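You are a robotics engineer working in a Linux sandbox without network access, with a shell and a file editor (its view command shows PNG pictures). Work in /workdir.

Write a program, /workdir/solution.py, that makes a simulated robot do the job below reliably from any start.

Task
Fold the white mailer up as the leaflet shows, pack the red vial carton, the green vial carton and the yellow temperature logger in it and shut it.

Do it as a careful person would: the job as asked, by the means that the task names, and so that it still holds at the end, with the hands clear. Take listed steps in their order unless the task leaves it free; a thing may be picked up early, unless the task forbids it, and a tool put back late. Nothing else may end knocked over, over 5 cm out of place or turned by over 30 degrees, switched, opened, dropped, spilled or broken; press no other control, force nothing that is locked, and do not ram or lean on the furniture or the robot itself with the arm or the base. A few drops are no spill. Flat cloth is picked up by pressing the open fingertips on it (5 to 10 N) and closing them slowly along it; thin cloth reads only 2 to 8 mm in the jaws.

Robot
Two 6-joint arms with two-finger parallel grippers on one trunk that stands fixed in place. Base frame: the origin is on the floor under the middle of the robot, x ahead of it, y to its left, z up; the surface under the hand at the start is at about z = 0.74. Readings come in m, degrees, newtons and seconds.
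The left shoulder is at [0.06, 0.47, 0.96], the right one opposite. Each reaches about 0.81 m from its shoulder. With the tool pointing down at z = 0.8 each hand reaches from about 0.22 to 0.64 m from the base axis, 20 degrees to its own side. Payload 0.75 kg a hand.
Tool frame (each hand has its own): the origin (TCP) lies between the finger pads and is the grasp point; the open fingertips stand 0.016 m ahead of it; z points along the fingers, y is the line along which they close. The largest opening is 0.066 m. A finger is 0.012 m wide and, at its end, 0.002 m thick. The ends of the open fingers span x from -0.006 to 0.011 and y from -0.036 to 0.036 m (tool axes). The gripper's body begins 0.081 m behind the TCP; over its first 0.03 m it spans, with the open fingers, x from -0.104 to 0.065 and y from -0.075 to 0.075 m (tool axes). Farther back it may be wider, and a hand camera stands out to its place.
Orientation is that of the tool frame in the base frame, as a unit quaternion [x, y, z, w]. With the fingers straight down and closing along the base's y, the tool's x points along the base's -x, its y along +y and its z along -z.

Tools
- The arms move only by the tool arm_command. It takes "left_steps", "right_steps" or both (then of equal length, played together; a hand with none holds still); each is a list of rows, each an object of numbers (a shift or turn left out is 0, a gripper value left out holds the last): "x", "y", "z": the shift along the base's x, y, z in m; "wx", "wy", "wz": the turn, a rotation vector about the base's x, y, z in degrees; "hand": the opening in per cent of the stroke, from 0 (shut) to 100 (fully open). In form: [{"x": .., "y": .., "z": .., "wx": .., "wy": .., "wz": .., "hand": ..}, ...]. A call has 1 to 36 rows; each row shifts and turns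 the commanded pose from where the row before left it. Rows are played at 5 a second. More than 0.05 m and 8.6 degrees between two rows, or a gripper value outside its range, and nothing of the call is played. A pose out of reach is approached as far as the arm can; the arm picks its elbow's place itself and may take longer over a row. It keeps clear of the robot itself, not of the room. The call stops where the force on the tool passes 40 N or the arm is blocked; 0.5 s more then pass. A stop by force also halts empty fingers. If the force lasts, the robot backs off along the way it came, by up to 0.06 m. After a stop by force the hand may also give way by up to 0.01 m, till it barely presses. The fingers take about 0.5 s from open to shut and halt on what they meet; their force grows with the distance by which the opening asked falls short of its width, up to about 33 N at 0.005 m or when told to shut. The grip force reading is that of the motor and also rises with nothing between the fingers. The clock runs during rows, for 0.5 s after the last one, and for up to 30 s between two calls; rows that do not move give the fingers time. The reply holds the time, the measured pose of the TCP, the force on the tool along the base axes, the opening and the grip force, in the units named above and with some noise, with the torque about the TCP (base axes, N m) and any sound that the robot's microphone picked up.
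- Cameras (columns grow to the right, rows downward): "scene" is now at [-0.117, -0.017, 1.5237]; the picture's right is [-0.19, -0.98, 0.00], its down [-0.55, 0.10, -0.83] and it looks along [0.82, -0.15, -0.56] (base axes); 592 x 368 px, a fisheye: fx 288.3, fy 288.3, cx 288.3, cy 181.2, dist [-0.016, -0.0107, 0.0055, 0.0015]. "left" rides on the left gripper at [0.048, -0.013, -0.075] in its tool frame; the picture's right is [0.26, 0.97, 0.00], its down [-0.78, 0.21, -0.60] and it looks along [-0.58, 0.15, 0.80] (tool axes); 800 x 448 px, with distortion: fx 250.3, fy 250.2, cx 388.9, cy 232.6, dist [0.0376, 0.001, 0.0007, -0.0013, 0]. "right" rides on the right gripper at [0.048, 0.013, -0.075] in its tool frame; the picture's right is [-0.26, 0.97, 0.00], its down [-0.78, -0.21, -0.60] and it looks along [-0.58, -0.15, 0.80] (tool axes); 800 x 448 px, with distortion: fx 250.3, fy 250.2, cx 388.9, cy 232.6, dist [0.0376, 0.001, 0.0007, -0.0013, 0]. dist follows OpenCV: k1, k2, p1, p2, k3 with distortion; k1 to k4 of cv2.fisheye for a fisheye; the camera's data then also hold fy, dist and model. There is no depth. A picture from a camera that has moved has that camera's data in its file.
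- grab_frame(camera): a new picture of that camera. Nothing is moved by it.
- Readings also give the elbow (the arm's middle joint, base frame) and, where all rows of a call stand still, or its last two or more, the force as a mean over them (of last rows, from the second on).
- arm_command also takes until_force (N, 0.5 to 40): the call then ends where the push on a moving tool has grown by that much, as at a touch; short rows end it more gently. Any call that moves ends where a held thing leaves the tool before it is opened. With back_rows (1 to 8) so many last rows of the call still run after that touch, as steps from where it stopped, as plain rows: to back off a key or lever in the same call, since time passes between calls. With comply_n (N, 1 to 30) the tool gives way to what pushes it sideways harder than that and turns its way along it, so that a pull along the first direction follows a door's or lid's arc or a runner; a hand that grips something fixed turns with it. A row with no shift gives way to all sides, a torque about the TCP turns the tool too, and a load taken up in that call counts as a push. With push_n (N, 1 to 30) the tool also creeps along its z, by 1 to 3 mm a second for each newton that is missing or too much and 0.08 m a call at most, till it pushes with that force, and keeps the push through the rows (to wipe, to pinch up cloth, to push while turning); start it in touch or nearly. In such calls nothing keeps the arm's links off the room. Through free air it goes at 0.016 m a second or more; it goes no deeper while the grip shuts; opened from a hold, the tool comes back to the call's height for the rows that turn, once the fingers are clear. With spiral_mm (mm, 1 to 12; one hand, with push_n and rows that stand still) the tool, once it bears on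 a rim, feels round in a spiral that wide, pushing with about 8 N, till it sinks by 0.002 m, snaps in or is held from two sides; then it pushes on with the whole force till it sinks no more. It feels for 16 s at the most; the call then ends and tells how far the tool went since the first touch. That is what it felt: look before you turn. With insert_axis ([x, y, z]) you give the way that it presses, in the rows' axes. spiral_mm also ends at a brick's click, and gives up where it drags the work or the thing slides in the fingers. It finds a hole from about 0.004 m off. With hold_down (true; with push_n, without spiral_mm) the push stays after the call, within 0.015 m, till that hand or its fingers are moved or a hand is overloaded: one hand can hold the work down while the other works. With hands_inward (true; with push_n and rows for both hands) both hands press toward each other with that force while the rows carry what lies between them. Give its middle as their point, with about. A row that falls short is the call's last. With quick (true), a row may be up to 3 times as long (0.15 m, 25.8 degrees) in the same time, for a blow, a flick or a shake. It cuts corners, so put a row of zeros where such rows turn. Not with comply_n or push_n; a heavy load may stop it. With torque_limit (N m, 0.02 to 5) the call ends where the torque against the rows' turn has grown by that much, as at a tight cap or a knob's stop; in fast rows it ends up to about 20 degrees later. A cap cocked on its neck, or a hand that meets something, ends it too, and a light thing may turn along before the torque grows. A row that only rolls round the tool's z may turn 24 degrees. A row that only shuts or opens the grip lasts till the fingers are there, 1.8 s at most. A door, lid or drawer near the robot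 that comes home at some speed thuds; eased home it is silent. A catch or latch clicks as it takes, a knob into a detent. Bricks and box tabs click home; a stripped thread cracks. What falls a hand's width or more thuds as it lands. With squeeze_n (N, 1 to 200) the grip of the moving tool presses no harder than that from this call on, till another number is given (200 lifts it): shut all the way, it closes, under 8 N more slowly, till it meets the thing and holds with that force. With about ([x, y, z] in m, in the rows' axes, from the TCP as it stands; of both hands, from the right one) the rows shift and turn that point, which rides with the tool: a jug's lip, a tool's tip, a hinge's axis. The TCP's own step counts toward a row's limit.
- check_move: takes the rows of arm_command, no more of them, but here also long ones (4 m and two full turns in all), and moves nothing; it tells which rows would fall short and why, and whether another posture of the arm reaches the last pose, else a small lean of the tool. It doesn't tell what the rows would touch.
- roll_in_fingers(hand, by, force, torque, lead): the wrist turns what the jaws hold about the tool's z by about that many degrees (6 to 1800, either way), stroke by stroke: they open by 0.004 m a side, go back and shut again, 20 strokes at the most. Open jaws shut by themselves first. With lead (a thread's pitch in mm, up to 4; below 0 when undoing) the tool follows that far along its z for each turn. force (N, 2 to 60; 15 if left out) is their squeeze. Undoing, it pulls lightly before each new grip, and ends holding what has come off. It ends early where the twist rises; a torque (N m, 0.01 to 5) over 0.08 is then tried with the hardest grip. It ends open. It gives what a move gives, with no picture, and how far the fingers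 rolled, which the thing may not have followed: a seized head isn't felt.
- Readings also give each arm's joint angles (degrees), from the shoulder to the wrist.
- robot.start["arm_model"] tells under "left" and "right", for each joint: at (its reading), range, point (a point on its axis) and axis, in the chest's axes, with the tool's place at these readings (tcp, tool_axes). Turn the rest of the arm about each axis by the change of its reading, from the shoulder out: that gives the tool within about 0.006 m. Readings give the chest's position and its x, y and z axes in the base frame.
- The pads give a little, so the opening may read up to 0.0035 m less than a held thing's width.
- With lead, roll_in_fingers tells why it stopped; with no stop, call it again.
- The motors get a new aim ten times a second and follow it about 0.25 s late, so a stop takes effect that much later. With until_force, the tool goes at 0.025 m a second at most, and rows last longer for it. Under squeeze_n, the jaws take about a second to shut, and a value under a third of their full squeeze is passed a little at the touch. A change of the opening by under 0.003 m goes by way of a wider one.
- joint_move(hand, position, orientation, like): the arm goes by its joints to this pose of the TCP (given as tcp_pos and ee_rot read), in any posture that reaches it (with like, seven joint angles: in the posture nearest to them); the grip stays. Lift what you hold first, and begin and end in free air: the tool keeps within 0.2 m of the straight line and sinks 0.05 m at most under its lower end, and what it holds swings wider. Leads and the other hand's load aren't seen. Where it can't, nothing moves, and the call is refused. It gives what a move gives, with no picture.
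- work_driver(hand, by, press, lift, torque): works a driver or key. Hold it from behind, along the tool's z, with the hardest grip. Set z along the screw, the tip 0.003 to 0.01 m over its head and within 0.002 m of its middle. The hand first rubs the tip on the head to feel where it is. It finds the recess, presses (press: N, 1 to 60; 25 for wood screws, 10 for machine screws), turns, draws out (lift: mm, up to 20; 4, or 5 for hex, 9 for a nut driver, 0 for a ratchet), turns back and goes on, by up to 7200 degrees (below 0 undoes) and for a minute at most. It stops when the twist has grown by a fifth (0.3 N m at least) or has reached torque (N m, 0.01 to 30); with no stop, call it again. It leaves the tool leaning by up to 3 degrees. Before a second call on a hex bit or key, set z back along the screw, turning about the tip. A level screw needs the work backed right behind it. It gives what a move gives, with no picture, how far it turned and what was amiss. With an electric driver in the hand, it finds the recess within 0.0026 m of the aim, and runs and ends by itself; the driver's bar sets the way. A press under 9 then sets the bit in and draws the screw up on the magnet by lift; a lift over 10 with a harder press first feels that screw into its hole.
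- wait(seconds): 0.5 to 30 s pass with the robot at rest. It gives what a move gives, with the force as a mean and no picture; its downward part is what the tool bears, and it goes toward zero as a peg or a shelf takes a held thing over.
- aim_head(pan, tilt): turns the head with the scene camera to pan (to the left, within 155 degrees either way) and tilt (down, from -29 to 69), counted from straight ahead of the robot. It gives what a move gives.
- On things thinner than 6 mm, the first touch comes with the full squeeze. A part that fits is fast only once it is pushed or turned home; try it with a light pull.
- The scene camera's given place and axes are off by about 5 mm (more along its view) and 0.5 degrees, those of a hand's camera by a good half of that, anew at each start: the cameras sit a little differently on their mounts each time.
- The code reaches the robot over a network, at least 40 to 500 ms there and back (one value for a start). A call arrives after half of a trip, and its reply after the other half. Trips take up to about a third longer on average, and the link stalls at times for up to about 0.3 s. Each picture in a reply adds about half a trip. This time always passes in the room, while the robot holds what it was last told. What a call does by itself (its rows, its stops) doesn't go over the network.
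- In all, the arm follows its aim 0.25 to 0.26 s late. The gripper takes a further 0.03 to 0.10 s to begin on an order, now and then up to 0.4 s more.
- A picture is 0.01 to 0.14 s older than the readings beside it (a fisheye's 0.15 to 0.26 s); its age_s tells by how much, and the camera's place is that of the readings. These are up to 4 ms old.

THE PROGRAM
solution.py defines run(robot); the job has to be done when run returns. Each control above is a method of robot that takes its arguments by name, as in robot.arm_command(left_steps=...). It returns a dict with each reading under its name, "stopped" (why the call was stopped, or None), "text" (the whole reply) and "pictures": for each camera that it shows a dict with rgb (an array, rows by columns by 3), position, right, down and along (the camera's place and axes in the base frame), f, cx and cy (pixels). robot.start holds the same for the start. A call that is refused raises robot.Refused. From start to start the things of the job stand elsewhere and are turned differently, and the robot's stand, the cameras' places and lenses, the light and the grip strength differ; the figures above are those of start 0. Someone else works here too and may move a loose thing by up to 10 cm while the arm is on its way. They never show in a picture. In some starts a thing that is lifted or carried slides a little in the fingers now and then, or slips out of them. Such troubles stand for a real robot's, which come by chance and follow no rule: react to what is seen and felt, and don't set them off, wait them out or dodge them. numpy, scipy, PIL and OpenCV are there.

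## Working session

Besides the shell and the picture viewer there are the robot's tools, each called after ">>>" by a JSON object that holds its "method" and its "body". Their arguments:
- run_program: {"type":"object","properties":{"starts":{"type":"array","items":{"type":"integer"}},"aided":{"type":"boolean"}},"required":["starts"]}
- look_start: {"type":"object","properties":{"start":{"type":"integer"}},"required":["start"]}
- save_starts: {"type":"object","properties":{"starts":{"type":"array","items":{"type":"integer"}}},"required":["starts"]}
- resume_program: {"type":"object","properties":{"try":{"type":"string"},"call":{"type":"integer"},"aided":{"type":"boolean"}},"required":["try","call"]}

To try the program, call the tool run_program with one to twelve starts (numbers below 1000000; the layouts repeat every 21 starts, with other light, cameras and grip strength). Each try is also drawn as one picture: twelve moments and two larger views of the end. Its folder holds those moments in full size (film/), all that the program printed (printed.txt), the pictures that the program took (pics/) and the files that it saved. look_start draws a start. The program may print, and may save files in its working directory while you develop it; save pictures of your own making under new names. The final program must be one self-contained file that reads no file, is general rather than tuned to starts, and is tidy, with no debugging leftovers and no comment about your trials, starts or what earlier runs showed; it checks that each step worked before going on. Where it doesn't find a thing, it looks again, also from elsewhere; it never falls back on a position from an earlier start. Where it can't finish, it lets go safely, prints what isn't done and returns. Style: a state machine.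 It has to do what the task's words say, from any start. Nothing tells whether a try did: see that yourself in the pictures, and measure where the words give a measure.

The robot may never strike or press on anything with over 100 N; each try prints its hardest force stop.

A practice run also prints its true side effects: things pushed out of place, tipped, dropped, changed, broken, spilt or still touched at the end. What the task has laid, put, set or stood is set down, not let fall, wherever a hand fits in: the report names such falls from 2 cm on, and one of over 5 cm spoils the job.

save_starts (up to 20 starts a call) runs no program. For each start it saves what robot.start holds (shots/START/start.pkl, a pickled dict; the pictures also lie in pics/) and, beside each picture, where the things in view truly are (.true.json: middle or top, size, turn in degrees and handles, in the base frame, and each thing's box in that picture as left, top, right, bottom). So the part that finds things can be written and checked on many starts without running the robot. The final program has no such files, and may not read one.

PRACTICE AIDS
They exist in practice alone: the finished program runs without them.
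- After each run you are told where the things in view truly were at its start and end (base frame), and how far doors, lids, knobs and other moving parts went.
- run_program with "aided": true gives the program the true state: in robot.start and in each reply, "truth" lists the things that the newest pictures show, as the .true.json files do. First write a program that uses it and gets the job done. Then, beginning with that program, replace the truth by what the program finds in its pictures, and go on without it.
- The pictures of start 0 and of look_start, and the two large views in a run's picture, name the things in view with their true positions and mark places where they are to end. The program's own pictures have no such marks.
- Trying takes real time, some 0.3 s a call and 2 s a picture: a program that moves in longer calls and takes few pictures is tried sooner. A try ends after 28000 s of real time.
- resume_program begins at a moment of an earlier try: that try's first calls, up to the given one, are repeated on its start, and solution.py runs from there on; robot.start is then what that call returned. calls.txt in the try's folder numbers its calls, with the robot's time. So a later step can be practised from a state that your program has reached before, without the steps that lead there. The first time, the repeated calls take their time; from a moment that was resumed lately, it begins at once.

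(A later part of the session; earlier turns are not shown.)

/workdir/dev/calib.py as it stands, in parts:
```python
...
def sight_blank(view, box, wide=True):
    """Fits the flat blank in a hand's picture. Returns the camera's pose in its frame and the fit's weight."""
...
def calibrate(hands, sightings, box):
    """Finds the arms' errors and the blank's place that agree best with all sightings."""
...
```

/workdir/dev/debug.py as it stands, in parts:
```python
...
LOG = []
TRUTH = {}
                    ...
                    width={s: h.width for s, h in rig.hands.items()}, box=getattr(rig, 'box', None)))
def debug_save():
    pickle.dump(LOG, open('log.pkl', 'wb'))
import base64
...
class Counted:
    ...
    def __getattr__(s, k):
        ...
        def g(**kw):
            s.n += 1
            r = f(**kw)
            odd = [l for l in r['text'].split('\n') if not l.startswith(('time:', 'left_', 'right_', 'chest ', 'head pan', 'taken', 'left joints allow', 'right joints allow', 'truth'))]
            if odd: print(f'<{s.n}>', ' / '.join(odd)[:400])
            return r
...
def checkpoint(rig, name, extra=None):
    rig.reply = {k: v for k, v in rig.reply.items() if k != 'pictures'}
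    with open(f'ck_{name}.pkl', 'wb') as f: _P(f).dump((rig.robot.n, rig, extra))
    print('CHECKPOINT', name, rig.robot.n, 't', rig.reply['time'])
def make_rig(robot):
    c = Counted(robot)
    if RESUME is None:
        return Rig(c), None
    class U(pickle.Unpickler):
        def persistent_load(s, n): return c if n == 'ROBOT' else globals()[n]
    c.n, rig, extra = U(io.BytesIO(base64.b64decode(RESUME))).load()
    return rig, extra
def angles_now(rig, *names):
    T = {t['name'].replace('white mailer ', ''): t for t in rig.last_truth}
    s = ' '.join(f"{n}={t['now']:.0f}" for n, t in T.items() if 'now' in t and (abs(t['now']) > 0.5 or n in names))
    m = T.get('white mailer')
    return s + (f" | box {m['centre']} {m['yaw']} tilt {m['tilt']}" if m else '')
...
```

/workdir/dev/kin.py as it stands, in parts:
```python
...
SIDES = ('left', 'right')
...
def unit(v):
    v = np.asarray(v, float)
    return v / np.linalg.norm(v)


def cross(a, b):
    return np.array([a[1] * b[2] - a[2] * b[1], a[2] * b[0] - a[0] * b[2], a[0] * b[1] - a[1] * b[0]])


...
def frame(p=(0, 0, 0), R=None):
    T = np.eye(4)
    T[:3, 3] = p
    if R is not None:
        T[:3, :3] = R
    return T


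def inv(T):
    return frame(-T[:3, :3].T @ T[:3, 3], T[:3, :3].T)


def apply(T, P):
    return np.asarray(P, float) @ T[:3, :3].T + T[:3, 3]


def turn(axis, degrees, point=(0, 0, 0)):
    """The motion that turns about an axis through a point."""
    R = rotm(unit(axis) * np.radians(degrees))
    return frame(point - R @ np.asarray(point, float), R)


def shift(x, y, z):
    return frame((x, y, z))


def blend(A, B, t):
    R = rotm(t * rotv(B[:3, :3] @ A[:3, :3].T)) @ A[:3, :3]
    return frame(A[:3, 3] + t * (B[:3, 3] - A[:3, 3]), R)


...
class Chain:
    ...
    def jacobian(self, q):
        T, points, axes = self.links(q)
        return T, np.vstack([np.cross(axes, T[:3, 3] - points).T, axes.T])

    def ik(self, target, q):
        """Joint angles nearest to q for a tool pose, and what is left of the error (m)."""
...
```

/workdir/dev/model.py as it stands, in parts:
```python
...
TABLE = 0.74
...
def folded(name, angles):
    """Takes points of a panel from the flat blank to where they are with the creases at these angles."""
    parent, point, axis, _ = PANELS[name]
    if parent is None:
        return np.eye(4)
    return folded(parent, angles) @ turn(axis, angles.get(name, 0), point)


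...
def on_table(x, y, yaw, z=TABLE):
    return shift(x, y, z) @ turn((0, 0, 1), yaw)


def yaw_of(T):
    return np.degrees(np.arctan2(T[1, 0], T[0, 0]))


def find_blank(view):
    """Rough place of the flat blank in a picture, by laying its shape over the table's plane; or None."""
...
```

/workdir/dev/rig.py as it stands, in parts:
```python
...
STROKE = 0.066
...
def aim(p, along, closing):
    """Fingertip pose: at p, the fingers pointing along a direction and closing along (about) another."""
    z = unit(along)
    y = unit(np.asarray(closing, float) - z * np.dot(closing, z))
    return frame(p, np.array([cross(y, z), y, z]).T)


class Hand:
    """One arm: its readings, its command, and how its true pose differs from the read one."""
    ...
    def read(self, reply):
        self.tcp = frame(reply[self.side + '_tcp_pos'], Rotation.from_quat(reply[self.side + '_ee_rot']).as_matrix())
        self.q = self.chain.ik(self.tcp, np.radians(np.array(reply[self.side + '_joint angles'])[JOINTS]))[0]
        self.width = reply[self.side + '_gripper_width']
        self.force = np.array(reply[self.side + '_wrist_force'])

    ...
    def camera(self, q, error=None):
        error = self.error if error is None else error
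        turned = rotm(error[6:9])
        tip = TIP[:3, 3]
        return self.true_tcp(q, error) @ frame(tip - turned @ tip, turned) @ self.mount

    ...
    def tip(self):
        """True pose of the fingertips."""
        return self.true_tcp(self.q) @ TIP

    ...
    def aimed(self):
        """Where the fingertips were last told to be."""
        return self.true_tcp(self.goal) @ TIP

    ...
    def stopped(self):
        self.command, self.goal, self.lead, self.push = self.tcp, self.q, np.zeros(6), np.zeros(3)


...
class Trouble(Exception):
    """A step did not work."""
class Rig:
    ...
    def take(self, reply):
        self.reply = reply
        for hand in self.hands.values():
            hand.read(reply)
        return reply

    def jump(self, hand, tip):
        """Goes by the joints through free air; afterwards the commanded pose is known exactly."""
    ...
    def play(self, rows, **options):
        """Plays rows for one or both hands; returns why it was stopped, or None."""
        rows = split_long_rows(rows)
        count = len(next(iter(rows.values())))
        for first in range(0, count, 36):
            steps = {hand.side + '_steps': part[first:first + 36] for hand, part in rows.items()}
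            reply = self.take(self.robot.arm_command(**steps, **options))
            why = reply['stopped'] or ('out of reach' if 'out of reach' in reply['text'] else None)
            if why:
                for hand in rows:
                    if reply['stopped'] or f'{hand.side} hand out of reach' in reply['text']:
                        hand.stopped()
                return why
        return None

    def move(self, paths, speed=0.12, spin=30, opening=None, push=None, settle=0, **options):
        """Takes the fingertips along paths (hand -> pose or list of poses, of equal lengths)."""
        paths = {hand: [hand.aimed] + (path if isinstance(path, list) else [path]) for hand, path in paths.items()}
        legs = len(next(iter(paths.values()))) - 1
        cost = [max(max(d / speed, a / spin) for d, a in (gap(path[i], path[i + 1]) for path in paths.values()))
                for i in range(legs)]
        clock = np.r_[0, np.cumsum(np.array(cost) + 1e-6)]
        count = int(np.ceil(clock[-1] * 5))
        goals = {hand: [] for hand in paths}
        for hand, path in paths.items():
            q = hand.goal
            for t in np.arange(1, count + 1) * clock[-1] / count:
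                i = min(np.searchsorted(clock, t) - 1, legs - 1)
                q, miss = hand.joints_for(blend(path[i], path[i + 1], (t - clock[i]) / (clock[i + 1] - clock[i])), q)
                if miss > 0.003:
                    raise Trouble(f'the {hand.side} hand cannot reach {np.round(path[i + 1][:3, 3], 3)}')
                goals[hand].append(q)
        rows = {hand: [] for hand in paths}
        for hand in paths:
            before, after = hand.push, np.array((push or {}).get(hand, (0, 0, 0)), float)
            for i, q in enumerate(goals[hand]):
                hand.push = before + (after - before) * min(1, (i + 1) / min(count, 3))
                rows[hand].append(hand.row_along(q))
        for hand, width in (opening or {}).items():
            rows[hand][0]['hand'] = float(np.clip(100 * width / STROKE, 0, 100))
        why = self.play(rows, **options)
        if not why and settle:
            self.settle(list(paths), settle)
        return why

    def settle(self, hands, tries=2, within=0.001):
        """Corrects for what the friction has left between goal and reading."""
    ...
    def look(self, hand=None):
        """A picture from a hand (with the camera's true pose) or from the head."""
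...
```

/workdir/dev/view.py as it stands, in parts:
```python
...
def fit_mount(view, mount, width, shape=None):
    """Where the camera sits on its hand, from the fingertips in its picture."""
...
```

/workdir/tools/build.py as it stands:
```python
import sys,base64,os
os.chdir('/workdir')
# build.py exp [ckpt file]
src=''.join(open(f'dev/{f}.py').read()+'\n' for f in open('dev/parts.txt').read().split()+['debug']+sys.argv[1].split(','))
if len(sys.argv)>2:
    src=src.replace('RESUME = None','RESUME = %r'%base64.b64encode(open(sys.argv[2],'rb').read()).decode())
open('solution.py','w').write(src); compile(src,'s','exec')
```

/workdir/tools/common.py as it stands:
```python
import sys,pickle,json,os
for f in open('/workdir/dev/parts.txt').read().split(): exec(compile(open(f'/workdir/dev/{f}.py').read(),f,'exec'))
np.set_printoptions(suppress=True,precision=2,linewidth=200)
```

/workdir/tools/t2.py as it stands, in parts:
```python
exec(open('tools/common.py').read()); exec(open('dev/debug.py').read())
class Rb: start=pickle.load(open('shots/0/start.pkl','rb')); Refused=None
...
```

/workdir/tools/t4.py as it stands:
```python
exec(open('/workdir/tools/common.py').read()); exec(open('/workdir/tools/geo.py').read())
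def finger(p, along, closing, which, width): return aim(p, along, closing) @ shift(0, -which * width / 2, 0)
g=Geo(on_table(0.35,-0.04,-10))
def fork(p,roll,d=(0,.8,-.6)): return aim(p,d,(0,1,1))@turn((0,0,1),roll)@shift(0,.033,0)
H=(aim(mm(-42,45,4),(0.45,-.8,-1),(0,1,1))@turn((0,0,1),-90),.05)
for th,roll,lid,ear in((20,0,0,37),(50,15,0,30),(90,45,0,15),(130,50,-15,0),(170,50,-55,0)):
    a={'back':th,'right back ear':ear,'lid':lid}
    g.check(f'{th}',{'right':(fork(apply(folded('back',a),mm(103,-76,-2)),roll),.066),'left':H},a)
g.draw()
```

View /workdir/v/a.png

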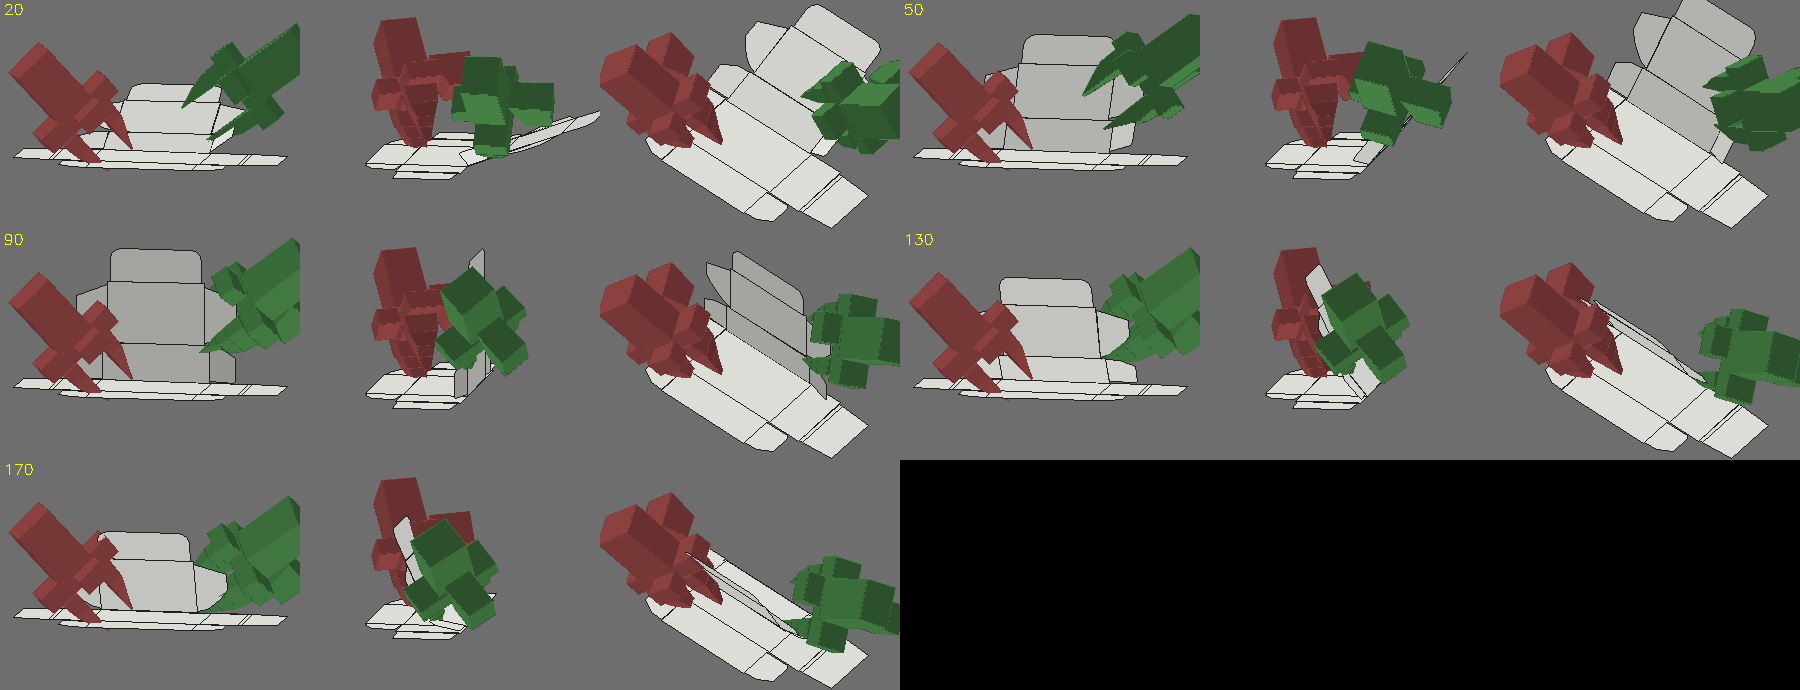

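```bash
cd /workdir && cat > dev/job0.py <<'E'
def mm(*p):
    return np.array(p, float) / 1000


def pose(p, along, closing, camera=(-1, 0, 0.3), span=0.0):
    """Fingertip pose with the camera on the side nearest to a direction.

    With span (the jaws' opening), p is the end of one pad and the other lies that far along closing."""
    T = aim(p, along, closing) @ shift(0, span / 2, 0)
    return T if T[:3, 0] @ camera > 0 else T @ turn((0, 0, 1), 180)


def park(hand):
    return aim((0.33, hand.sign * 0.36, 1.02), (0, 0, -1), (0, 1, 0))

def survey(rig):
    for hand in rig.hands.values():
        rig.jump(hand, park(hand))
    rig.take(rig.robot.aim_head(pan=0, tilt=48))
    box = find_blank(rig.look())
    print('blank', box[:3, 3] * 1e3, yaw_of(box))
    seen = []
    for hand in rig.hands.values():
        s = hand.sign
        c = box[:3, 3]
        for k, (p, lean, roll) in enumerate((((0.02, 0.10, 0.15), (-0.35, -0.35), 0), ((0.0, 0.10, 0.10), (0, -0.35), 70), ((0.0, 0.06, 0.08), (0, -0.8), 0))):
            along = (lean[0], s * lean[1], -1)
            rig.move({hand: aim(c + np.array(p) * (1, s, 1), along, (0, 1, 0)) @ turn((0, 0, 1), s * roll)}, speed=0.2, spin=38)
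            view = rig.look(hand)
            if k == 0:
                hand.mount_read = inv(hand.tcp) @ view.reported
                hand.mount, _, n = fit_mount(view, hand.mount_read, hand.width)
                view.pose = hand.camera(view.q)
            fit = sight_blank(view, box)
            if fit:
                seen.append((view, *fit))
                box, rms = calibrate(list(rig.hands.values()), seen, box)
            print(hand.side, fit is not None, rms, box[:3, 3] * 1e3, yaw_of(box))
        rig.move({hand: aim(c + (0, s * 0.22, 0.14), (0, -s * 0.5, -1), (0, 1, 0))}, speed=0.2)
    rig.box = box

def true_box(rig):
    """dev only: box pose from the truth of the last picture."""
    T = {t['name'].replace('white mailer ', ''): t for t in rig.last_truth}
    ang = {n: t['now'] for n, t in TRUTH.items() if 'now' in t}
    ang = {NAMES[n]: a for n, a in ang.items() if n in NAMES}
    A, Bp = [], []
    for n, t in T.items():
        m = 'floor' if n == 'white mailer' else NAMES.get(n)
        if m in CENTRES and 'centre' in t:
            A.append(apply(folded(m, ang), np.r_[CENTRES[m], 0.0015])[:2]); Bp.append(t['centre'][:2])
    A, Bp = np.array(A), np.array(Bp)
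    a, b = A - A.mean(0), Bp - Bp.mean(0)
    yaw = np.degrees(np.arctan2((a[:, 0] * b[:, 1] - a[:, 1] * b[:, 0]).sum(), (a * b).sum()))
    c = Bp.mean(0) - turn((0, 0, 1), yaw)[:2, :2] @ A.mean(0)
    return on_table(*c, yaw)
NAMES = {'front wall': 'front', 'back wall': 'back', 'lid': 'lid', 'tuck flap': 'tuck'}
CENTRES = {'floor': (0, 0), 'front': (-0.0855, 0), 'back': (0.0855, 0), 'lid': (0.170, 0)}
for s_, n_ in ((1, 'left'), (-1, 'right')):
    NAMES.update({n_ + ' ' + a: n_ + ' ' + b for a, b in (('front ear', 'front ear'), ('back ear', 'back ear'), ('outer wall', 'outer'), ('wall top', 'top'), ('inner wall', 'inner'), ('lid wing', 'wing'))})
    CENTRES.update({n_ + ' outer': (0, s_ * 0.1247), n_ + ' top': (0, s_ * 0.1597), n_ + ' inner': (0, s_ * 0.1935)})
def sync(rig, cam=None):
    rig.look(cam); B = true_box(rig); d = inv(rig.box) @ B
    print(f'   box {B[:2,3]*1e3} {yaw_of(B):.1f} moved {d[:2,3]*1e3} {yaw_of(d):.1f}', angles_now(rig).split('|')[0])
    rig.box = B

def drag(rig, goal):
    """Presses both hands on the back wall and slides the blank to a goal."""
    def hands(box, z):
        return {h: pose(apply(box, mm(85, 62 * h.sign, z)), (0.15, -0.6 * h.sign, -1), (0, 1, 0)) for h in rig.hands.values()}
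    press = {h: (0, 0, -8) for h in rig.hands.values()}
    rig.move(hands(rig.box, 40), opening={h: 0 for h in press})
    rig.move(hands(rig.box, 4), speed=0.06)
    rig.move(hands(rig.box, 3.5), speed=0.003, push=press)
    path = [hands(blend(rig.box, goal, t), 3.5) for t in np.linspace(0.2, 1, 5)]
    rig.move({h: [p[h] for p in path] for h in press}, speed=0.05, push=press)
    rig.move(hands(goal, 50), speed=0.06)
    rig.box = goal

def hold(rig, hand, p, along, width=0.05, force=13):
    """Presses the card down with both fingertips."""
    at = lambda z: rig.box @ pose(mm(*p, z), along, cross(along, (0, 0, 1)), camera=(0, 0, 1))
    rig.move({hand: at(40)}, opening={hand: width}, speed=0.15, spin=40)
    rig.move({hand: at(5.5)}, speed=0.06, settle=1)
    rig.move({hand: at(5)}, speed=0.001, push={hand: (0, 0, -force)})

def let_go(rig, hand, up=0.06):
    rig.move({hand: hand.aimed}, push={})
    rig.move({hand: shift(0, 0, up) @ hand.aimed}, speed=0.1)

def lift_edge(rig, hand, hinge, out, length, to=32, force=10):
    """Lifts a flat flap by the friction of one pad on its edge. hinge: a point of the crease; out: toward the edge."""
    B, out, up = rig.box, np.array(out, float), np.array([0, 0, 1.0])
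    def at(degrees, r):
        a = np.radians(degrees)
        return B @ pose(hinge + r * (np.cos(a) * out + np.sin(a) * up), -0.3 * out - up, up - out, span=STROKE)
    def load(degrees):
        a = np.radians(degrees)
        ray, tangent = np.cos(a) * out + np.sin(a) * up, np.cos(a) * up - np.sin(a) * out
        return {hand: B[:3, :3] @ (1.5 * min(1, degrees / 10) * tangent - force * ray)}
    rig.move({hand: shift(0, 0, 0.03) @ at(0, length + 0.008)}, opening={hand: STROKE}, speed=0.15, spin=40)
    rig.move({hand: at(0, length + 0.006)}, speed=0.04, settle=2)
    rig.move({hand: at(0, length)}, speed=0.02)
    rig.move({hand: at(0, length)}, push=load(0))
    for a in np.arange(11, to + 2, 11):
        rig.move({hand: at(a, length)}, push=load(a), speed=0.03)
E
cat > dev/e4.py <<'E'
def fing(rig,h,sgn=-1):
    return (inv(rig.box)@h.tip@shift(0,sgn*h.width/2,0))[:3,3]*1e3
def run(robot):
  try:
    rig,_=make_rig(robot); L,R=rig.left,rig.right
    for h in (L,R): h.push=np.zeros(3)
    drag(rig,on_table(0.35,-0.04,-10))
    rig.move({h:shift(0,h.sign*0.08,0.05)@h.aimed for h in (L,R)})
    sync(rig)
    checkpoint(rig,'drag')
    B=rig.box
    hold(rig,L,(-5,35),(0.35,-0.45,-0.82))
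    lift_edge(rig,R,mm(84,-90,0.6),(0,-1,0),0.049); sync(rig,R); print(fing(rig,R))
    checkpoint(rig,'ear')
    def fork(p,roll,d=(0,.8,-.6)): return B@aim(p,d,(0,1,1))@turn((0,0,1),-roll)@shift(0,.033,0)
    rig.move({R:[fork(mm(86,-120,19),0,(0,.6,-.8)),fork(mm(90,-105,15),0),fork(mm(96,-88,15),0)]},speed=0.03); sync(rig,R); print(fing(rig,R))
    st=lambda th: fork(apply(folded('back',{'back':th}),mm(103,-74,-2)),np.interp(th,(30,100),(0,50)))
    rig.move({R:st(22)},speed=0.03); sync(rig,R)
    a=22
    for th in (50,80,115,140,160,175,130,80):
        rig.move({R:[st(t) for t in np.linspace(a,th,5)[1:]]},speed=0.04); a=th; print(th,fing(rig,R),R.force); sync(rig,R)
        if th==115:
            checkpoint(rig,'up'); rig.move({L:L.aimed}); rig.move({L:shift(-0.03,0.17,0.1)@L.aimed}); sync(rig,L)
    rig.move({R:R.aimed@shift(0,0,-0.1)}); sync(rig); sync(rig,R)
    checkpoint(rig,'back')
  finally: debug_save()
E
python3 tools/build.py job0,e4 runs/009_start0/ck_survey.pkl
```

```text
(no output)
```

>>> {"method": "resume_program", "body": {"try": "runs/009_start0", "call": 18, "aided": true}}

```text
start 0: the program ran to its end; ended at 75 s after 46 calls; force stops 1, the hardest at 40 N; side effects: none; picture: runs/020_start0/film.png
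truly, at the start (base frame, m): white mailer middle [0.323, -0.028, 0.741], turned -106.0 degrees; red vial carton middle [0.319, 0.277, 0.756], turned -115.0 degrees; white mailer inside top [0.327, -0.029, 0.743], turned -106.0 degrees; green vial carton middle [0.436, 0.258, 0.756], turned -93.0 degrees; yellow temperature logger middle [0.35, -0.436, 0.749], turned -130.0 degrees; white mailer left wall top middle [0.367, 0.126, 0.741], turned to 0.0 degrees (shut 90.0, open 0.0); white mailer left outer wall middle [0.358, 0.092, 0.741], turned to -0.0 degrees (shut 90.0, open 0.0); white mailer left front ear middle [0.274, 0.105, 0.741], turned to -0.0 degrees (shut 90.0, open 0.0); white mailer left inner wall middle [0.377, 0.159, 0.741], turned to 0.0 degrees (shut 90.0, open 0.0); white mailer right back ear middle [0.372, -0.16, 0.741], turned to 0.0 degrees (shut 90.0, open 0.0); white mailer right outer wall middle [0.288, -0.148, 0.741], turned to -0.0 degrees (shut 90.0, open 0.0); white mailer right wall top middle [0.278, -0.181, 0.741], turned to 0.0 degrees (shut 90.0, open 0.0); white mailer left back ear middle [0.435, 0.058, 0.741], turned to 0.0 degrees (shut 90.0, open 0.0); white mailer right inner wall middle [0.269, -0.214, 0.741], turned to 0.0 degrees (shut 90.0, open 0.0); white mailer back wall middle [0.405, -0.051, 0.741], turned to -0.0 degrees (shut 90.0, open 0.0); white mailer front wall middle [0.241, -0.004, 0.741], turned to 0.0 degrees (shut 90.0, open 0.0)
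truly, at the end (base frame, m): white mailer middle [0.354, -0.005, 0.742], turned -89.0 degrees; red vial carton middle [0.319, 0.277, 0.756], turned -115.0 degrees; white mailer inside top [0.358, -0.005, 0.743], turned -89.0 degrees; green vial carton middle [0.436, 0.258, 0.756], turned -93.0 degrees; yellow temperature logger middle [0.35, -0.436, 0.749], turned -130.0 degrees; white mailer left inner wall middle [0.352, 0.189, 0.742], turned to -0.0 degrees (shut 90.0, open 0.0); white mailer left wall top middle [0.352, 0.155, 0.742], turned to -0.0 degrees (shut 90.0, open 0.0); white mailer right wall top middle [0.356, -0.165, 0.742], turned to -0.1 degrees (shut 90.0, open 0.0); white mailer right inner wall middle [0.356, -0.199, 0.742], turned to -0.0 degrees (shut 90.0, open 0.0); white mailer right outer wall middle [0.356, -0.13, 0.742], turned to 0.1 degrees (shut 90.0, open 0.0); white mailer left outer wall middle [0.353, 0.12, 0.742], turned to 0.0 degrees (shut 90.0, open 0.0); white mailer left front ear middle [0.269, 0.108, 0.742], turned to 0.1 degrees (shut 90.0, open 0.0); white mailer right back ear middle [0.439, -0.114, 0.755], turned to 35.0 degrees (shut 90.0, open 0.0); white mailer right front ear middle [0.271, -0.12, 0.742], turned to 0.0 degrees (shut 90.0, open 0.0); white mailer left back ear middle [0.437, 0.11, 0.742], turned to 0.3 degrees (shut 90.0, open 0.0); white mailer right lid wing middle [0.525, -0.108, 0.742], turned to 0.4 degrees (shut 90.0, open 0.0)
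truly, parts that move: white mailer left wall top turns from 90 (shut) to 0 (open) degrees: 0 at the start, 0 to 0 on the way, -0 at the end; white mailer left outer wall turns from 90 (shut) to 0 (open) degrees: -0 at the start, -0 to 0.4 on the way, 0 at the end; white mailer left front ear turns from 90 (shut) to 0 (open) degrees: -0 at the start, -0 to 0.1 on the way, 0.1 at the end; white mailer left inner wall turns from 90 (shut) to 0 (open) degrees: 0 at the start, 0 to 0 on the way, -0 at the end; white mailer right back ear turns from 90 (shut) to 0 (open) degrees: 0 at the start, 0 to 72.2 on the way, 35 at the end; white mailer right outer wall turns from 90 (shut) to 0 (open) degrees: -0 at the start, -0 to 0.3 on the way, 0.1 at the end; white mailer right wall top turns from 90 (shut) to 0 (open) degrees: 0 at the start, -0.1 to 0 on the way, -0.1 at the end; white mailer left back ear turns from 90 (shut) to 0 (open) degrees: 0 at the start, 0 to 0.3 on the way, 0.3 at the end
   box [341.6 -26.9] -12.7 moved [-10.6  11.4] -2.7  
CHECKPOINT drag 25 t 34.5
   box [342.9 -22. ] -11.2 moved [0.3 5.1] 1.5 right back ear=33 
[  83.3 -136.1   26.2]
CHECKPOINT ear 38 t 50.4
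<39> stops so far: 1, the hardest at 40 N / stopped in row 10 (left hand): the force on the tool passed its limit at 40 N (the readings are from after the stop); the commanded pose is now the measured one
   box [353.8 -13. ] -2.0 moved [ 8.9 11. ] 9.2 right back ear=10 
[  81.4 -146.4    6.9]
<41> stops so far: 1, the hardest at 40 N
   box [354.3 -10.8] -0.9 moved [0.4 2.1] 1.0 right back ear=59 
<43> stops so far: 1, the hardest at 40 N
50 [  62.1 -107.8   40.7] [ 9.7  3.  -8. ]
   box [354.   -9.8] -0.5 moved [-0.3  1. ] 0.4 right back ear=72 
<45> stops so far: 1, the hardest at 40 N
80 [  39.  -102.6   55.3] [ 7.3  4.4 -7.8]
   box [354.2  -5.1] 0.7 moved [0.2 4.8] 1.2 right back ear=35 
<47> stops so far: 1, the hardest at 40 N
115 [   8.5 -101.    55.3] [ 6.5  4.6 -7.2]
   box [354.2  -5.1] 0.7 moved [0. 0.] 0.0 right back ear=35 
CHECKPOINT up 48 t 60.8
<49> stops so far: 1, the hardest at 40 N
<50> stops so far: 1, the hardest at 40 N
   box [354.2  -5. ] 0.7 moved [-0.   0.1] 0.0 right back ear=35 
<52> stops so far: 1, the hardest at 40 N
140 [ -8.5 -96.9  44.7] [2.7 2.4 4.9]
   box [354.2  -5. ] 0.7 moved [ 0. -0.] -0.0 right back ear=35 
<54> stops so far: 1, the hardest at 40 N
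160 [-19.4 -94.2  30.9] [ 1.1 -1.4  3.7]
   box [354.2  -5. ] 0.7 moved [0. 0.] -0.0 right back ear=35 
<56> stops so far: 1, the hardest at 40 N
175 [-22.4 -93.5  17. ] [-3.9 -5.4  7. ]
   box [354.2  -5. ] 0.7 moved [0. 0.] -0.0 right back ear=35 
<58> stops so far: 1, the hardest at 40 N
130 [ -3.6 -98.9  47.4] [-2.3 -1.1 -7.3]
   box [354.2  -5. ] 0.7 moved [0. 0.] -0.0 right back ear=35 
<60> stops so far: 1, the hardest at 40 N
80 [  35.2 -108.1   56. ] [-9.  -3.8  4.3]
   box [354.2  -5. ] 0.7 moved [0. 0.] -0.0 right back ear=35 
<62> stops so far: 1, the hardest at 40 N
   box [354.1  -5. ] 0.7 moved [-0.1  0. ] -0.0 right back ear=35 
   box [354.1  -5. ] 0.7 moved [0. 0.] -0.0 right back ear=35 
CHECKPOINT back 64 t 74.7
```

```bash
cd /workdir && python3 - <<'E'
exec(open('/workdir/tools/common.py').read())
st=pickle.load(open('shots/0/start.pkl','rb')); h=Hand('right',st)
import glob
for f in glob.glob('runs/01[0-2]_start0/log.pkl'):
    D=pickle.load(open(f,'rb'))
    if not D or not isinstance(D[0],tuple) or len(D[0])!=4: continue
    X=[];Y=[]
    for c,q,F,M in D:
        T,J=h.chain.jacobian(q); X.append(c-q); Y.append(-J.T@np.r_[F,M])
    X=np.array(X);Y=np.array(Y); print(f,len(X))
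    for j in range(6):
        A=np.c_[X[:,j],np.ones(len(X))]; k=np.linalg.lstsq(A,Y[:,j],rcond=None)[0]; print(j,k,np.std(Y[:,j]-A@k).round(2),np.std(Y[:,j]).round(2))
E
```

```text
runs/011_start0/log.pkl 48
0 [51.96 -0.03] 0.36 0.4
1 [12.77 -1.82] 0.76 1.0
2 [65.69  1.56] 1.11 1.32
3 [-0.13  0.  ] 0.12 0.13
4 [0.67 0.19] 0.33 0.33
5 [0.03 0.02] 0.05 0.05
runs/012_start0/log.pkl 48
0 [119.46   0.06] 0.48 0.7
1 [178.62   2.78] 0.87 1.46
2 [326.24   0.52] 0.77 1.51
3 [-1.59 -0.09] 0.16 0.16
4 [74.59  0.13] 0.5 0.7
5 [ 3.24 -0.01] 0.08 0.09
```

```bash
cd /workdir && python3 - <<'E'
import re
s=open('dev/rig.py').read()
s=s.replace("""            hand.read(reply)
        return reply""","""            hand.read(reply)
        debug_take(self)
        return reply""")
open('dev/rig.py','w').write(s)
s=open('dev/debug.py').read()
s=s.replace("def debug_save():\n    pickle.dump(LOG, open('log.pkl', 'wb'))","""TAKES = []
def debug_take(rig):
    TAKES.append((rig.robot.n, {s: (h.command, h.q, h.force, np.array(rig.reply[s + '_ft_torque']), h.aimed, h.tip, h.push) for s, h in rig.hands.items()}))
def debug_save():
    pickle.dump(LOG, open('log.pkl', 'wb')); pickle.dump(TAKES, open('takes.pkl', 'wb'))""")
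s=s.replace("'truth'))]","'truth', 'stops so far'))]")
open('dev/debug.py','w').write(s)
s=open('dev/job0.py').read()
a=s.index('def drag'); b=s.index('def hold')
s=s[:a]+'''def drag(rig, goal):
    """Presses both hands on the back wall and slides the blank to a goal."""
    def hands(box, z):
        return {h: pose(apply(box, mm(85, 62 * h.sign, z)), (0.15, -0.6 * h.sign, -1), (0, 1, 0)) for h in rig.hands.values()}
    press = {h: (0, 0, -4) for h in rig.hands.values()}
    rig.move(hands(rig.box, 40), opening={h: 0 for h in press})
    rig.move(hands(rig.box, 4), speed=0.06, settle=1)
    rig.move(hands(rig.box, 3.5), speed=0.003, push=press)
    ends = {h: apply(goal @ inv(rig.box), h.tip[:3, 3]) for h in press}
    path = [hands(blend(rig.box, goal, t), 3.5) for t in np.linspace(0.2, 1, 5)]
    rig.move({h: [p[h] for p in path] for h in press}, speed=0.05, push=press)
    for _ in range(3):
        short = {h: (ends[h] - h.tip[:3, 3]) * (1, 1, 0) for h in press}
        print('short', [v * 1e3 for v in short.values()], [h.force for h in press])
        if max(np.linalg.norm(v) for v in short.values()) < 0.003:
            break
        rig.move({h: frame(short[h]) @ h.aimed for h in press}, speed=0.03, push=press)
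    rig.move({h: shift(0, 0, 0.002) @ h.tip for h in press})
    rig.move(hands(goal, 50), speed=0.06)
    rig.box = goal

'''+s[b:]
s=s.replace("width=0.05, force=13","width=0.05, force=9").replace("to=32, force=10","to=50, force=7")
s=s.replace("""    for a in np.arange(11, to + 2, 11):
        rig.move({hand: at(a, length)}, push=load(a), speed=0.03)
""","""    for a in np.linspace(0, to, 5)[1:]:
        rig.move({hand: at(a, length)}, push=load(a), speed=0.03)
        print('   lift', a, fing(rig, hand), hand.force, [h.force for h in rig.hands.values() if h is not hand])
    rig.move({hand: frame(B[:3, :3] @ out * 0.035) @ at(to, length)}, speed=0.05)
def fing(rig,h):
    P=[(inv(rig.box)@h.tip@shift(0,s*h.width/2,0))[:3,3]*1e3 for s in(-1,1)]
    return min(P,key=lambda p:p[2])
""")
open('dev/job0.py','w').write(s)
E
cat > dev/e4.py <<'E'
def run(robot):
  try:
    rig,_=make_rig(robot); L,R=rig.left,rig.right
    for h in (L,R): h.push=np.zeros(3)
    drag(rig,on_table(0.35,-0.04,-10))
    rig.move({h:shift(0,h.sign*0.08,0.05)@h.aimed for h in (L,R)})
    sync(rig)
    checkpoint(rig,'drag')
    hold(rig,L,(70,35),(0.1,-0.6,-0.82))
    lift_edge(rig,R,mm(84,-90,0.6),(0,-1,0),0.049); sync(rig,R)
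    let_go(rig,L,0.03); hold(rig,L,(0,35),(0.35,-0.45,-0.82)); sync(rig,R)
    checkpoint(rig,'ear')
    B=rig.box
    def fork(p,roll,d=(0,.8,-.6)): return B@aim(p,d,(0,1,1))@turn((0,0,1),-roll)@shift(0,.033,0)
    rig.move({R:[fork(mm(86,-155,15),0),fork(mm(86,-148,4),0)]},speed=0.06,settle=1)
    rig.move({R:[fork(mm(86,-128,4),0),fork(mm(90,-105,9),0),fork(mm(96,-92,13),0)]},speed=0.03); sync(rig,R); print(fing(rig,R))
    st=lambda th: fork(apply(folded('back',{'back':th}),mm(103,-74,-2)),np.interp(th,(30,100),(0,50)))
    rig.move({R:st(22)},speed=0.03); sync(rig,R)
    a=22
    for th in (50,80,115,140,160,175,130,80):
        rig.move({R:[st(t) for t in np.linspace(a,th,5)[1:]]},speed=0.04); a=th; print(th,fing(rig,R),R.force); sync(rig,R)
        if th==115:
            checkpoint(rig,'up'); rig.move({L:L.aimed}); rig.move({L:shift(-0.03,0.17,0.1)@L.aimed}); sync(rig,L)
    rig.move({R:R.aimed@shift(0,0,-0.1)}); sync(rig); sync(rig,R)
    checkpoint(rig,'back')
  finally: debug_save()
E
python3 tools/build.py job0,e4 runs/009_start0/ck_survey.pkl
```

```text
(no output)
```

>>> {"method": "resume_program", "body": {"try": "runs/009_start0", "call": 18, "aided": true}}

```text
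start 0: the program ran to its end; ended at 90 s after 61 calls; force stops 1, the hardest at 40 N; side effects: none; picture: runs/021_start0/film.png
truly, at the start (base frame, m): white mailer middle [0.323, -0.028, 0.741], turned -106.0 degrees; red vial carton middle [0.319, 0.277, 0.756], turned -115.0 degrees; white mailer inside top [0.327, -0.029, 0.743], turned -106.0 degrees; green vial carton middle [0.436, 0.258, 0.756], turned -93.0 degrees; yellow temperature logger middle [0.35, -0.436, 0.749], turned -130.0 degrees; white mailer left wall top middle [0.367, 0.126, 0.741], turned to 0.0 degrees (shut 90.0, open 0.0); white mailer left outer wall middle [0.358, 0.092, 0.741], turned to -0.0 degrees (shut 90.0, open 0.0); white mailer left front ear middle [0.274, 0.105, 0.741], turned to -0.0 degrees (shut 90.0, open 0.0); white mailer left inner wall middle [0.377, 0.159, 0.741], turned to 0.0 degrees (shut 90.0, open 0.0); white mailer right back ear middle [0.372, -0.16, 0.741], turned to 0.0 degrees (shut 90.0, open 0.0); white mailer right outer wall middle [0.288, -0.148, 0.741], turned to -0.0 degrees (shut 90.0, open 0.0); white mailer right wall top middle [0.278, -0.181, 0.741], turned to 0.0 degrees (shut 90.0, open 0.0); white mailer left back ear middle [0.435, 0.058, 0.741], turned to 0.0 degrees (shut 90.0, open 0.0); white mailer right inner wall middle [0.269, -0.214, 0.741], turned to 0.0 degrees (shut 90.0, open 0.0); white mailer back wall middle [0.405, -0.051, 0.741], turned to -0.0 degrees (shut 90.0, open 0.0); white mailer front wall middle [0.241, -0.004, 0.741], turned to 0.0 degrees (shut 90.0, open 0.0)
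truly, at the end (base frame, m): white mailer middle [0.338, -0.028, 0.741], turned -103.0 degrees; red vial carton middle [0.319, 0.277, 0.756], turned -115.0 degrees; white mailer inside top [0.342, -0.029, 0.743], turned -103.0 degrees; green vial carton middle [0.436, 0.258, 0.756], turned -93.0 degrees; yellow temperature logger middle [0.35, -0.436, 0.749], turned -130.0 degrees; white mailer left inner wall middle [0.381, 0.161, 0.742], turned to -0.0 degrees (shut 90.0, open 0.0); white mailer left wall top middle [0.374, 0.127, 0.742], turned to -0.1 degrees (shut 90.0, open 0.0); white mailer left front ear middle [0.281, 0.101, 0.742], turned to 0.0 degrees (shut 90.0, open 0.0); white mailer right back ear middle [0.394, -0.158, 0.742], turned to 0.6 degrees (shut 90.0, open 0.0); white mailer right wall top middle [0.302, -0.184, 0.742], turned to -0.0 degrees (shut 90.0, open 0.0); white mailer right outer wall middle [0.31, -0.15, 0.742], turned to 0.0 degrees (shut 90.0, open 0.0); white mailer right inner wall middle [0.294, -0.218, 0.742], turned to -0.0 degrees (shut 90.0, open 0.0); white mailer left outer wall middle [0.366, 0.093, 0.742], turned to 0.1 degrees (shut 90.0, open 0.0); white mailer right lid wing middle [0.48, -0.169, 0.742], turned to 0.4 degrees (shut 90.0, open 0.0); white mailer right front ear middle [0.23, -0.121, 0.742], turned to 0.0 degrees (shut 90.0, open 0.0); white mailer back wall middle [0.421, -0.048, 0.741], turned to -0.0 degrees (shut 90.0, open 0.0)
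truly, parts that move: white mailer left wall top turns from 90 (shut) to 0 (open) degrees: 0 at the start, -0.1 to 0 on the way, -0.1 at the end; white mailer left outer wall turns from 90 (shut) to 0 (open) degrees: -0 at the start, -0 to 0.3 on the way, 0.1 at the end; white mailer left front ear turns from 90 (shut) to 0 (open) degrees: -0 at the start, -0 to -0 on the way, 0 at the end; white mailer left inner wall turns from 90 (shut) to 0 (open) degrees: 0 at the start, 0 to 0 on the way, -0 at the end; white mailer right back ear turns from 90 (shut) to 0 (open) degrees: 0 at the start, 0 to 0.8 on the way, 0.6 at the end; white mailer right outer wall turns from 90 (shut) to 0 (open) degrees: -0 at the start, -0 to -0 on the way, 0 at the end; white mailer right wall top turns from 90 (shut) to 0 (open) degrees: 0 at the start, 0 to 0 on the way, -0 at the end; white mailer left back ear turns from 90 (shut) to 0 (open) degrees: 0 at the start, 0 to 0.4 on the way, 0.3 at the end
<22> stopped in row 4 (left hand): the force on the tool passed its limit at 40 N (the readings are from after the stop); the commanded pose is now the measured one
short [array([ 9.6,  2.9, -0. ]), array([17. , -2.1,  0. ])] [array([ 1.1, -0.5, -0.1]), array([ 9.8,  4.8, -1.3])]
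short [array([ 1.7, -4. , -0. ]), array([5.5, 0.7, 0. ])] [array([-10.7,   8.7,   5.8]), array([-9. , -5.7,  6.1])]
short [array([ 0.2, -0.1,  0. ]), array([1.3, 0.3, 0. ])] [array([-9. , 11. ,  6.2]), array([-10.2,  -6. ,   6.3])]
   box [338.3 -30. ] -12.8 moved [-13.2   7.8] -2.8 right back ear=1 
CHECKPOINT drag 28 t 37.4
   lift 12.5 [  79.5 -122.6   22.2] [-0.6 -1.5 -7.6] [array([-0.3, -2.5, 11.2])]
   lift 25.0 [  79.2 -120.7   29.5] [ 0.2  0.1 -7.3] [array([-0.5, -2.9, 11.5])]
   lift 37.5 [  78.  -118.    35.3] [-0.3 -0.6 -8.2] [array([-0.3, -3.1, 11.4])]
   lift 50.0 [  76.9 -114.    40.8] [-0.8 -1.2 -8. ] [array([-0.3, -2.9, 10.5])]
   box [338.1 -29.2] -12.8 moved [-0.4  0.7] -0.0 right back ear=1 
   box [337.9 -29. ] -12.8 moved [-0.3  0.1] 0.0 right back ear=1 
CHECKPOINT ear 51 t 63.1
   box [337.8 -29. ] -12.9 moved [-0.1  0. ] -0.0 right back ear=1 
[ 95.1 -90.1  19.5]
   box [337.8 -28.9] -12.9 moved [0.  0.1] 0.0 right back ear=1 
50 [ 87.8 -72.   41.6] [ 8.9  5.2 -6.8]
   box [337.8 -28.9] -12.9 moved [0. 0.] 0.0 right back ear=1 
80 [ 66.7 -71.4  56.1] [ 7.1  5.  -7.3]
   box [337.9 -29. ] -12.9 moved [ 0.1 -0. ] 0.0 right back ear=1 
115 [ 36.8 -70.6  54.5] [ 7.7  4.9 -7.9]
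   box [337.9 -29. ] -12.9 moved [0. 0.] -0.0 right back ear=1 
CHECKPOINT up 63 t 76.4
   box [337.9 -28.4] -13.0 moved [-0.1  0.5] -0.1 right back ear=1 
140 [ 18.9 -70.8  44.4] [2.5 1.3 3.4]
   box [337.9 -28.4] -13.0 moved [0. 0.] 0.0 right back ear=1 
160 [  9.  -71.2  30.5] [2.  2.4 4.5]
   box [337.9 -28.4] -13.0 moved [0. 0.] 0.0 right back ear=1 
175 [  5.2 -71.9  17.1] [-4.2 -5.9  6. ]
   box [337.9 -28.4] -13.0 moved [0. 0.] 0.0 right back ear=1 
130 [ 25.1 -73.2  47.6] [-1.6 -1.5 -7.1]
   box [337.9 -28.4] -13.0 moved [0. 0.] -0.0 right back ear=1 
80 [ 64.8 -72.8  56.5] [-7.3 -4.3  4. ]
   box [337.7 -28.4] -12.9 moved [-0.2  0. ] 0.0 right back ear=1 
   box [337.8 -28.5] -13.0 moved [ 0.1 -0. ] -0.0 right back ear=1 
   box [337.8 -28.5] -13.0 moved [0. 0.] 0.0 right back ear=1 
CHECKPOINT back 79 t 89.8
```

```bash
cd /workdir && cat > tools/takes.py <<'E'
exec(open('/workdir/tools/common.py').read())
np.set_printoptions(suppress=True,precision=1,linewidth=200)
st=pickle.load(open('/workdir/shots/0/start.pkl','rb')); H={s:Hand(s,st) for s in SIDES}
import glob
d=glob.glob(f'/workdir/runs/{sys.argv[1]}*')[0]; D=pickle.load(open(d+'/takes.pkl','rb'))
if len(sys.argv)>2:
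  for n,r in D:
    if int(sys.argv[3])<=n<=int(sys.argv[4]):
        c,q,F,M,aimed,tip,push=r[sys.argv[2]]; h=H[sys.argv[2]]; qc=h.chain.ik(c,q)[0]
        print(n,'tip',(tip[:3,3]-(0,0,.74))*1e3,'off',(tip-aimed)[:3,3]*1e3,'push',push,'F',F,'dq',np.degrees(qc-q),'q',np.degrees(q).round())
else:
  for s in SIDES:
    X=[];Y=[];h=H[s]
    for n,r in D:
        c,q,F,M,aimed,tip,push=r[s]; T,J=h.chain.jacobian(q); X.append(h.chain.ik(c,q)[0]-q); Y.append(-J.T@np.r_[F,M])
    X=np.array(X);Y=np.array(Y)
    for j in range(6):
        A=np.c_[X[:,j],np.ones(len(X))]; k=np.linalg.lstsq(A,Y[:,j],rcond=None)[0]; print(s,j,k,np.std(Y[:,j]-A@k).round(2),np.std(Y[:,j]).round(2))
E
python3 tools/takes.py 021; python3 tools/takes.py 021 left 19 24;  python3 tools/takes.py 021 right 33 39
```

```text
left 0 [26.5 -0.1] 0.61 0.62
left 1 [136.8   1. ] 1.74 3.4
left 2 [96.5  0.4] 1.76 2.23
left 3 [ 1.8 -0.7] 0.61 0.65
left 4 [-15.8   0.1] 1.05 1.07
left 5 [-0.2 -0.1] 0.14 0.14
right 0 [6.5 0.2] 0.69 0.69
right 1 [75.  -0.4] 1.12 1.77
right 2 [105.9   0.9] 1.89 2.2
right 3 [ 3.5 -0. ] 0.29 0.3
right 4 [-14.1   0.3] 1.1 1.11
right 5 [-0.6 -0. ] 0.05 0.06
19 tip [424.5   4.1  36.5] off [ 0.4  0.7 -2.6] push [0. 0. 0.] F [-5.9  6.2  3.3] dq [ 0.2 -0.3 -0.6 -0.  -0.3  0.2] q [46. 43. 83. 30. 31. 19.]
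20 tip [424.1   4.2   2.7] off [-0.   0.8 -0.4] push [0. 0. 0.] F [-7.4  8.2  6.5] dq [ 0.2  0.  -0.7  0.9 -0.3 -1.1] q [46. 47. 83. 34. 28. 15.]
21 tip [424.4   3.9   2.2] off [ 0.3  0.5 -0.5] push [ 0.  0. -4.] F [-8.8 10.5 13.3] dq [ 0.3  0.7 -0.3 -0.5 -0.1  0.3] q [46. 47. 83. 35. 28. 14.]
22 tip [435.1   3.9   5.8] off [-9.4 -2.4  2.3] push [ 0.  0. -4.] F [ 1.1 -0.5 -0.1] dq [-1.1  1.8 -1.9 -0.9  1.2 -0.1] q [45. 48. 80. 33. 30. 15.]
23 tip [443.   10.9   3.1] off [-1.7  4.  -2.7] push [ 0.  0. -4.] F [-10.7   8.7   5.8] dq [-0.1  0.9 -0.9 -0.4  0.3  0.3] q [44. 49. 79. 33. 31. 14.]
24 tip [444.5   6.9   3. ] off [-1.9  4.1 -2.8] push [ 0.  0. -4.] F [-9.  11.   6.2] dq [ 0.3  1.  -1.3 -0.8  0.9  1.2] q [44. 49. 78. 32. 31. 15.]
33 tip [ 393.3 -159.6   46.6] off [-1.4  1.6  6.5] push [0. 0. 0.] F [-8.3 -6.5  1. ] dq [-0.4  1.1 -1.   1.1  0.2 -0.6] q [ 39.  26. 107.  19.  32.  37.]
34 tip [ 394.5 -156.1   18.2] off [-0.7  3.1  8.1] push [0. 0. 0.] F [-5.2 -4.6  4.7] dq [-0.3  1.2 -0.9  1.2 -0.4 -0.6] q [ 39.  31. 107.  21.  28.  34.]
35 tip [ 394.5 -155.8   12.1] off [-0.7  3.4  2.1] push [0. 0. 0.] F [-7.4 -6.3  3.8] dq [-0.6  1.  -0.7  1.3 -0.3 -0.5] q [ 39.  32. 107.  22.  28.  34.]
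36 tip [ 393.5 -159.4   10.3] off [-1.6 -0.2  0.2] push [0. 0. 0.] F [1.7 1.9 2.7] dq [-0.8  1.  -0.1  1.7 -0.5 -1.3] q [ 39.  32. 107.  22.  28.  36.]
37 tip [ 394.1 -152.2   14.3] off [-2.4  1.2  4.3] push [0. 0. 0.] F [-6.2 -7.2  1.6] dq [-0.4  0.8 -0.9  1.2  0.1 -0.9] q [ 39.  32. 106.  20.  29.  36.]
38 tip [ 393.  -140.8   17.9] off [-3.5 12.5  7.8] push [1.6 6.8 0. ] F [-3.7 -3.2  0.7] dq [-0.5  0.4 -0.9  1.9 -0.4 -1.4] q [ 40.  32. 105.  22.  28.  37.]
39 tip [ 395.8 -136.7   32.8] off [-0.9 15.5 12.1] push [ 1.6  7.  -0.1] F [-0.6 -1.5 -7.6] dq [-0.4 -1.1 -0.7  1.2 -0.2 -0.8] q [ 40.  30. 105.  22.  29.  38.]
```

```bash
cd /workdir
python3 - <<'E'
s=open('dev/rig.py').read()
s=s.replace("""                for hand in rows:
                    if reply['stopped'] or f'{hand.side} hand out of reach' in reply['text']:
                        hand.stopped()
                return why
        return None
""","""                for hand in self.hands.values():
                    if reply['stopped'] or f'{hand.side} hand out of reach' in reply['text']:
                        hand.stopped()
                raise Trouble(f'the arm was stopped ({why})')
""").replace("; returns why it was stopped, or None.",".")
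s=s.replace("""        why = self.play(rows, **options)
        if not why and settle:
            self.settle(list(paths), settle)
        return why
""","""        self.play(rows, **options)
        self.settle(list(paths), settle)
""")
open('dev/rig.py','w').write(s)
s=open('dev/job0.py').read()
a=s.index('def drag'); b=s.index('def hold')
s=s[:a]+'''def drag(rig, goal):
    """Presses both hands on the blank and slides it to a goal."""
    both, carry = list(rig.hands.values()), goal @ inv(rig.box)
    x, y = max(rig.box[0, 3], 0.27), rig.box[1, 3]
    at = lambda h, p, z: pose((p[0], p[1], TABLE + z), (0.1, -0.5 * h.sign, -1), (0, 1, 0))
    begin = {h: np.array([x, y + 0.085 * h.sign, TABLE]) for h in both}
    end = {h: apply(carry, begin[h]) for h in both}
    rig.move({h: at(h, begin[h], 0.04) for h in both}, opening={h: 0 for h in both})
    rig.move({h: at(h, begin[h], 0.0045) for h in both}, speed=0.06, settle=1)
    rig.move({h: at(h, begin[h], 0.004) for h in both}, speed=0.003, push={h: (0, 0, -3) for h in both})
    push = {h: 2.5 * unit(end[h] - begin[h] + 1e-6) + (0, 0, -3) for h in both}
    rig.move({h: at(h, end[h], 0.004) for h in both}, speed=0.04, push=push)
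    print('short', [(end[h] - h.tip[:3, 3]) * 1e3 for h in both], [h.force for h in both])
    rig.move({h: shift(0, 0, 0.003) @ h.tip for h in both})
    rig.move({h: at(h, end[h], 0.05) for h in both}, speed=0.08)
    rig.box = goal

'''+s[b:]
s=s.replace("""    rig.move({hand: at(0, length)}, speed=0.02)
    rig.move({hand: at(0, length)}, push=load(0))
""","""    rig.move({hand: at(0, length - 0.004)}, speed=0.02, push={hand: (0, 0, -1.5)})
    felt = (inv(B) @ hand.tip)[:3, 3] - (inv(B) @ at(0, length))[:3, 3]
    print('   felt', felt * 1e3, hand.force)
    hinge = hinge + out * np.clip(felt @ out, -0.003, 0.003)
    rig.move({hand: at(0, length)}, push=load(0), speed=0.007)
    print('   load', fing(rig, hand), hand.force)
""")
open('dev/job0.py','w').write(s)
E
python3 tools/build.py job0,e4 runs/009_start0/ck_survey.pkl
```

```text
(no output)
```

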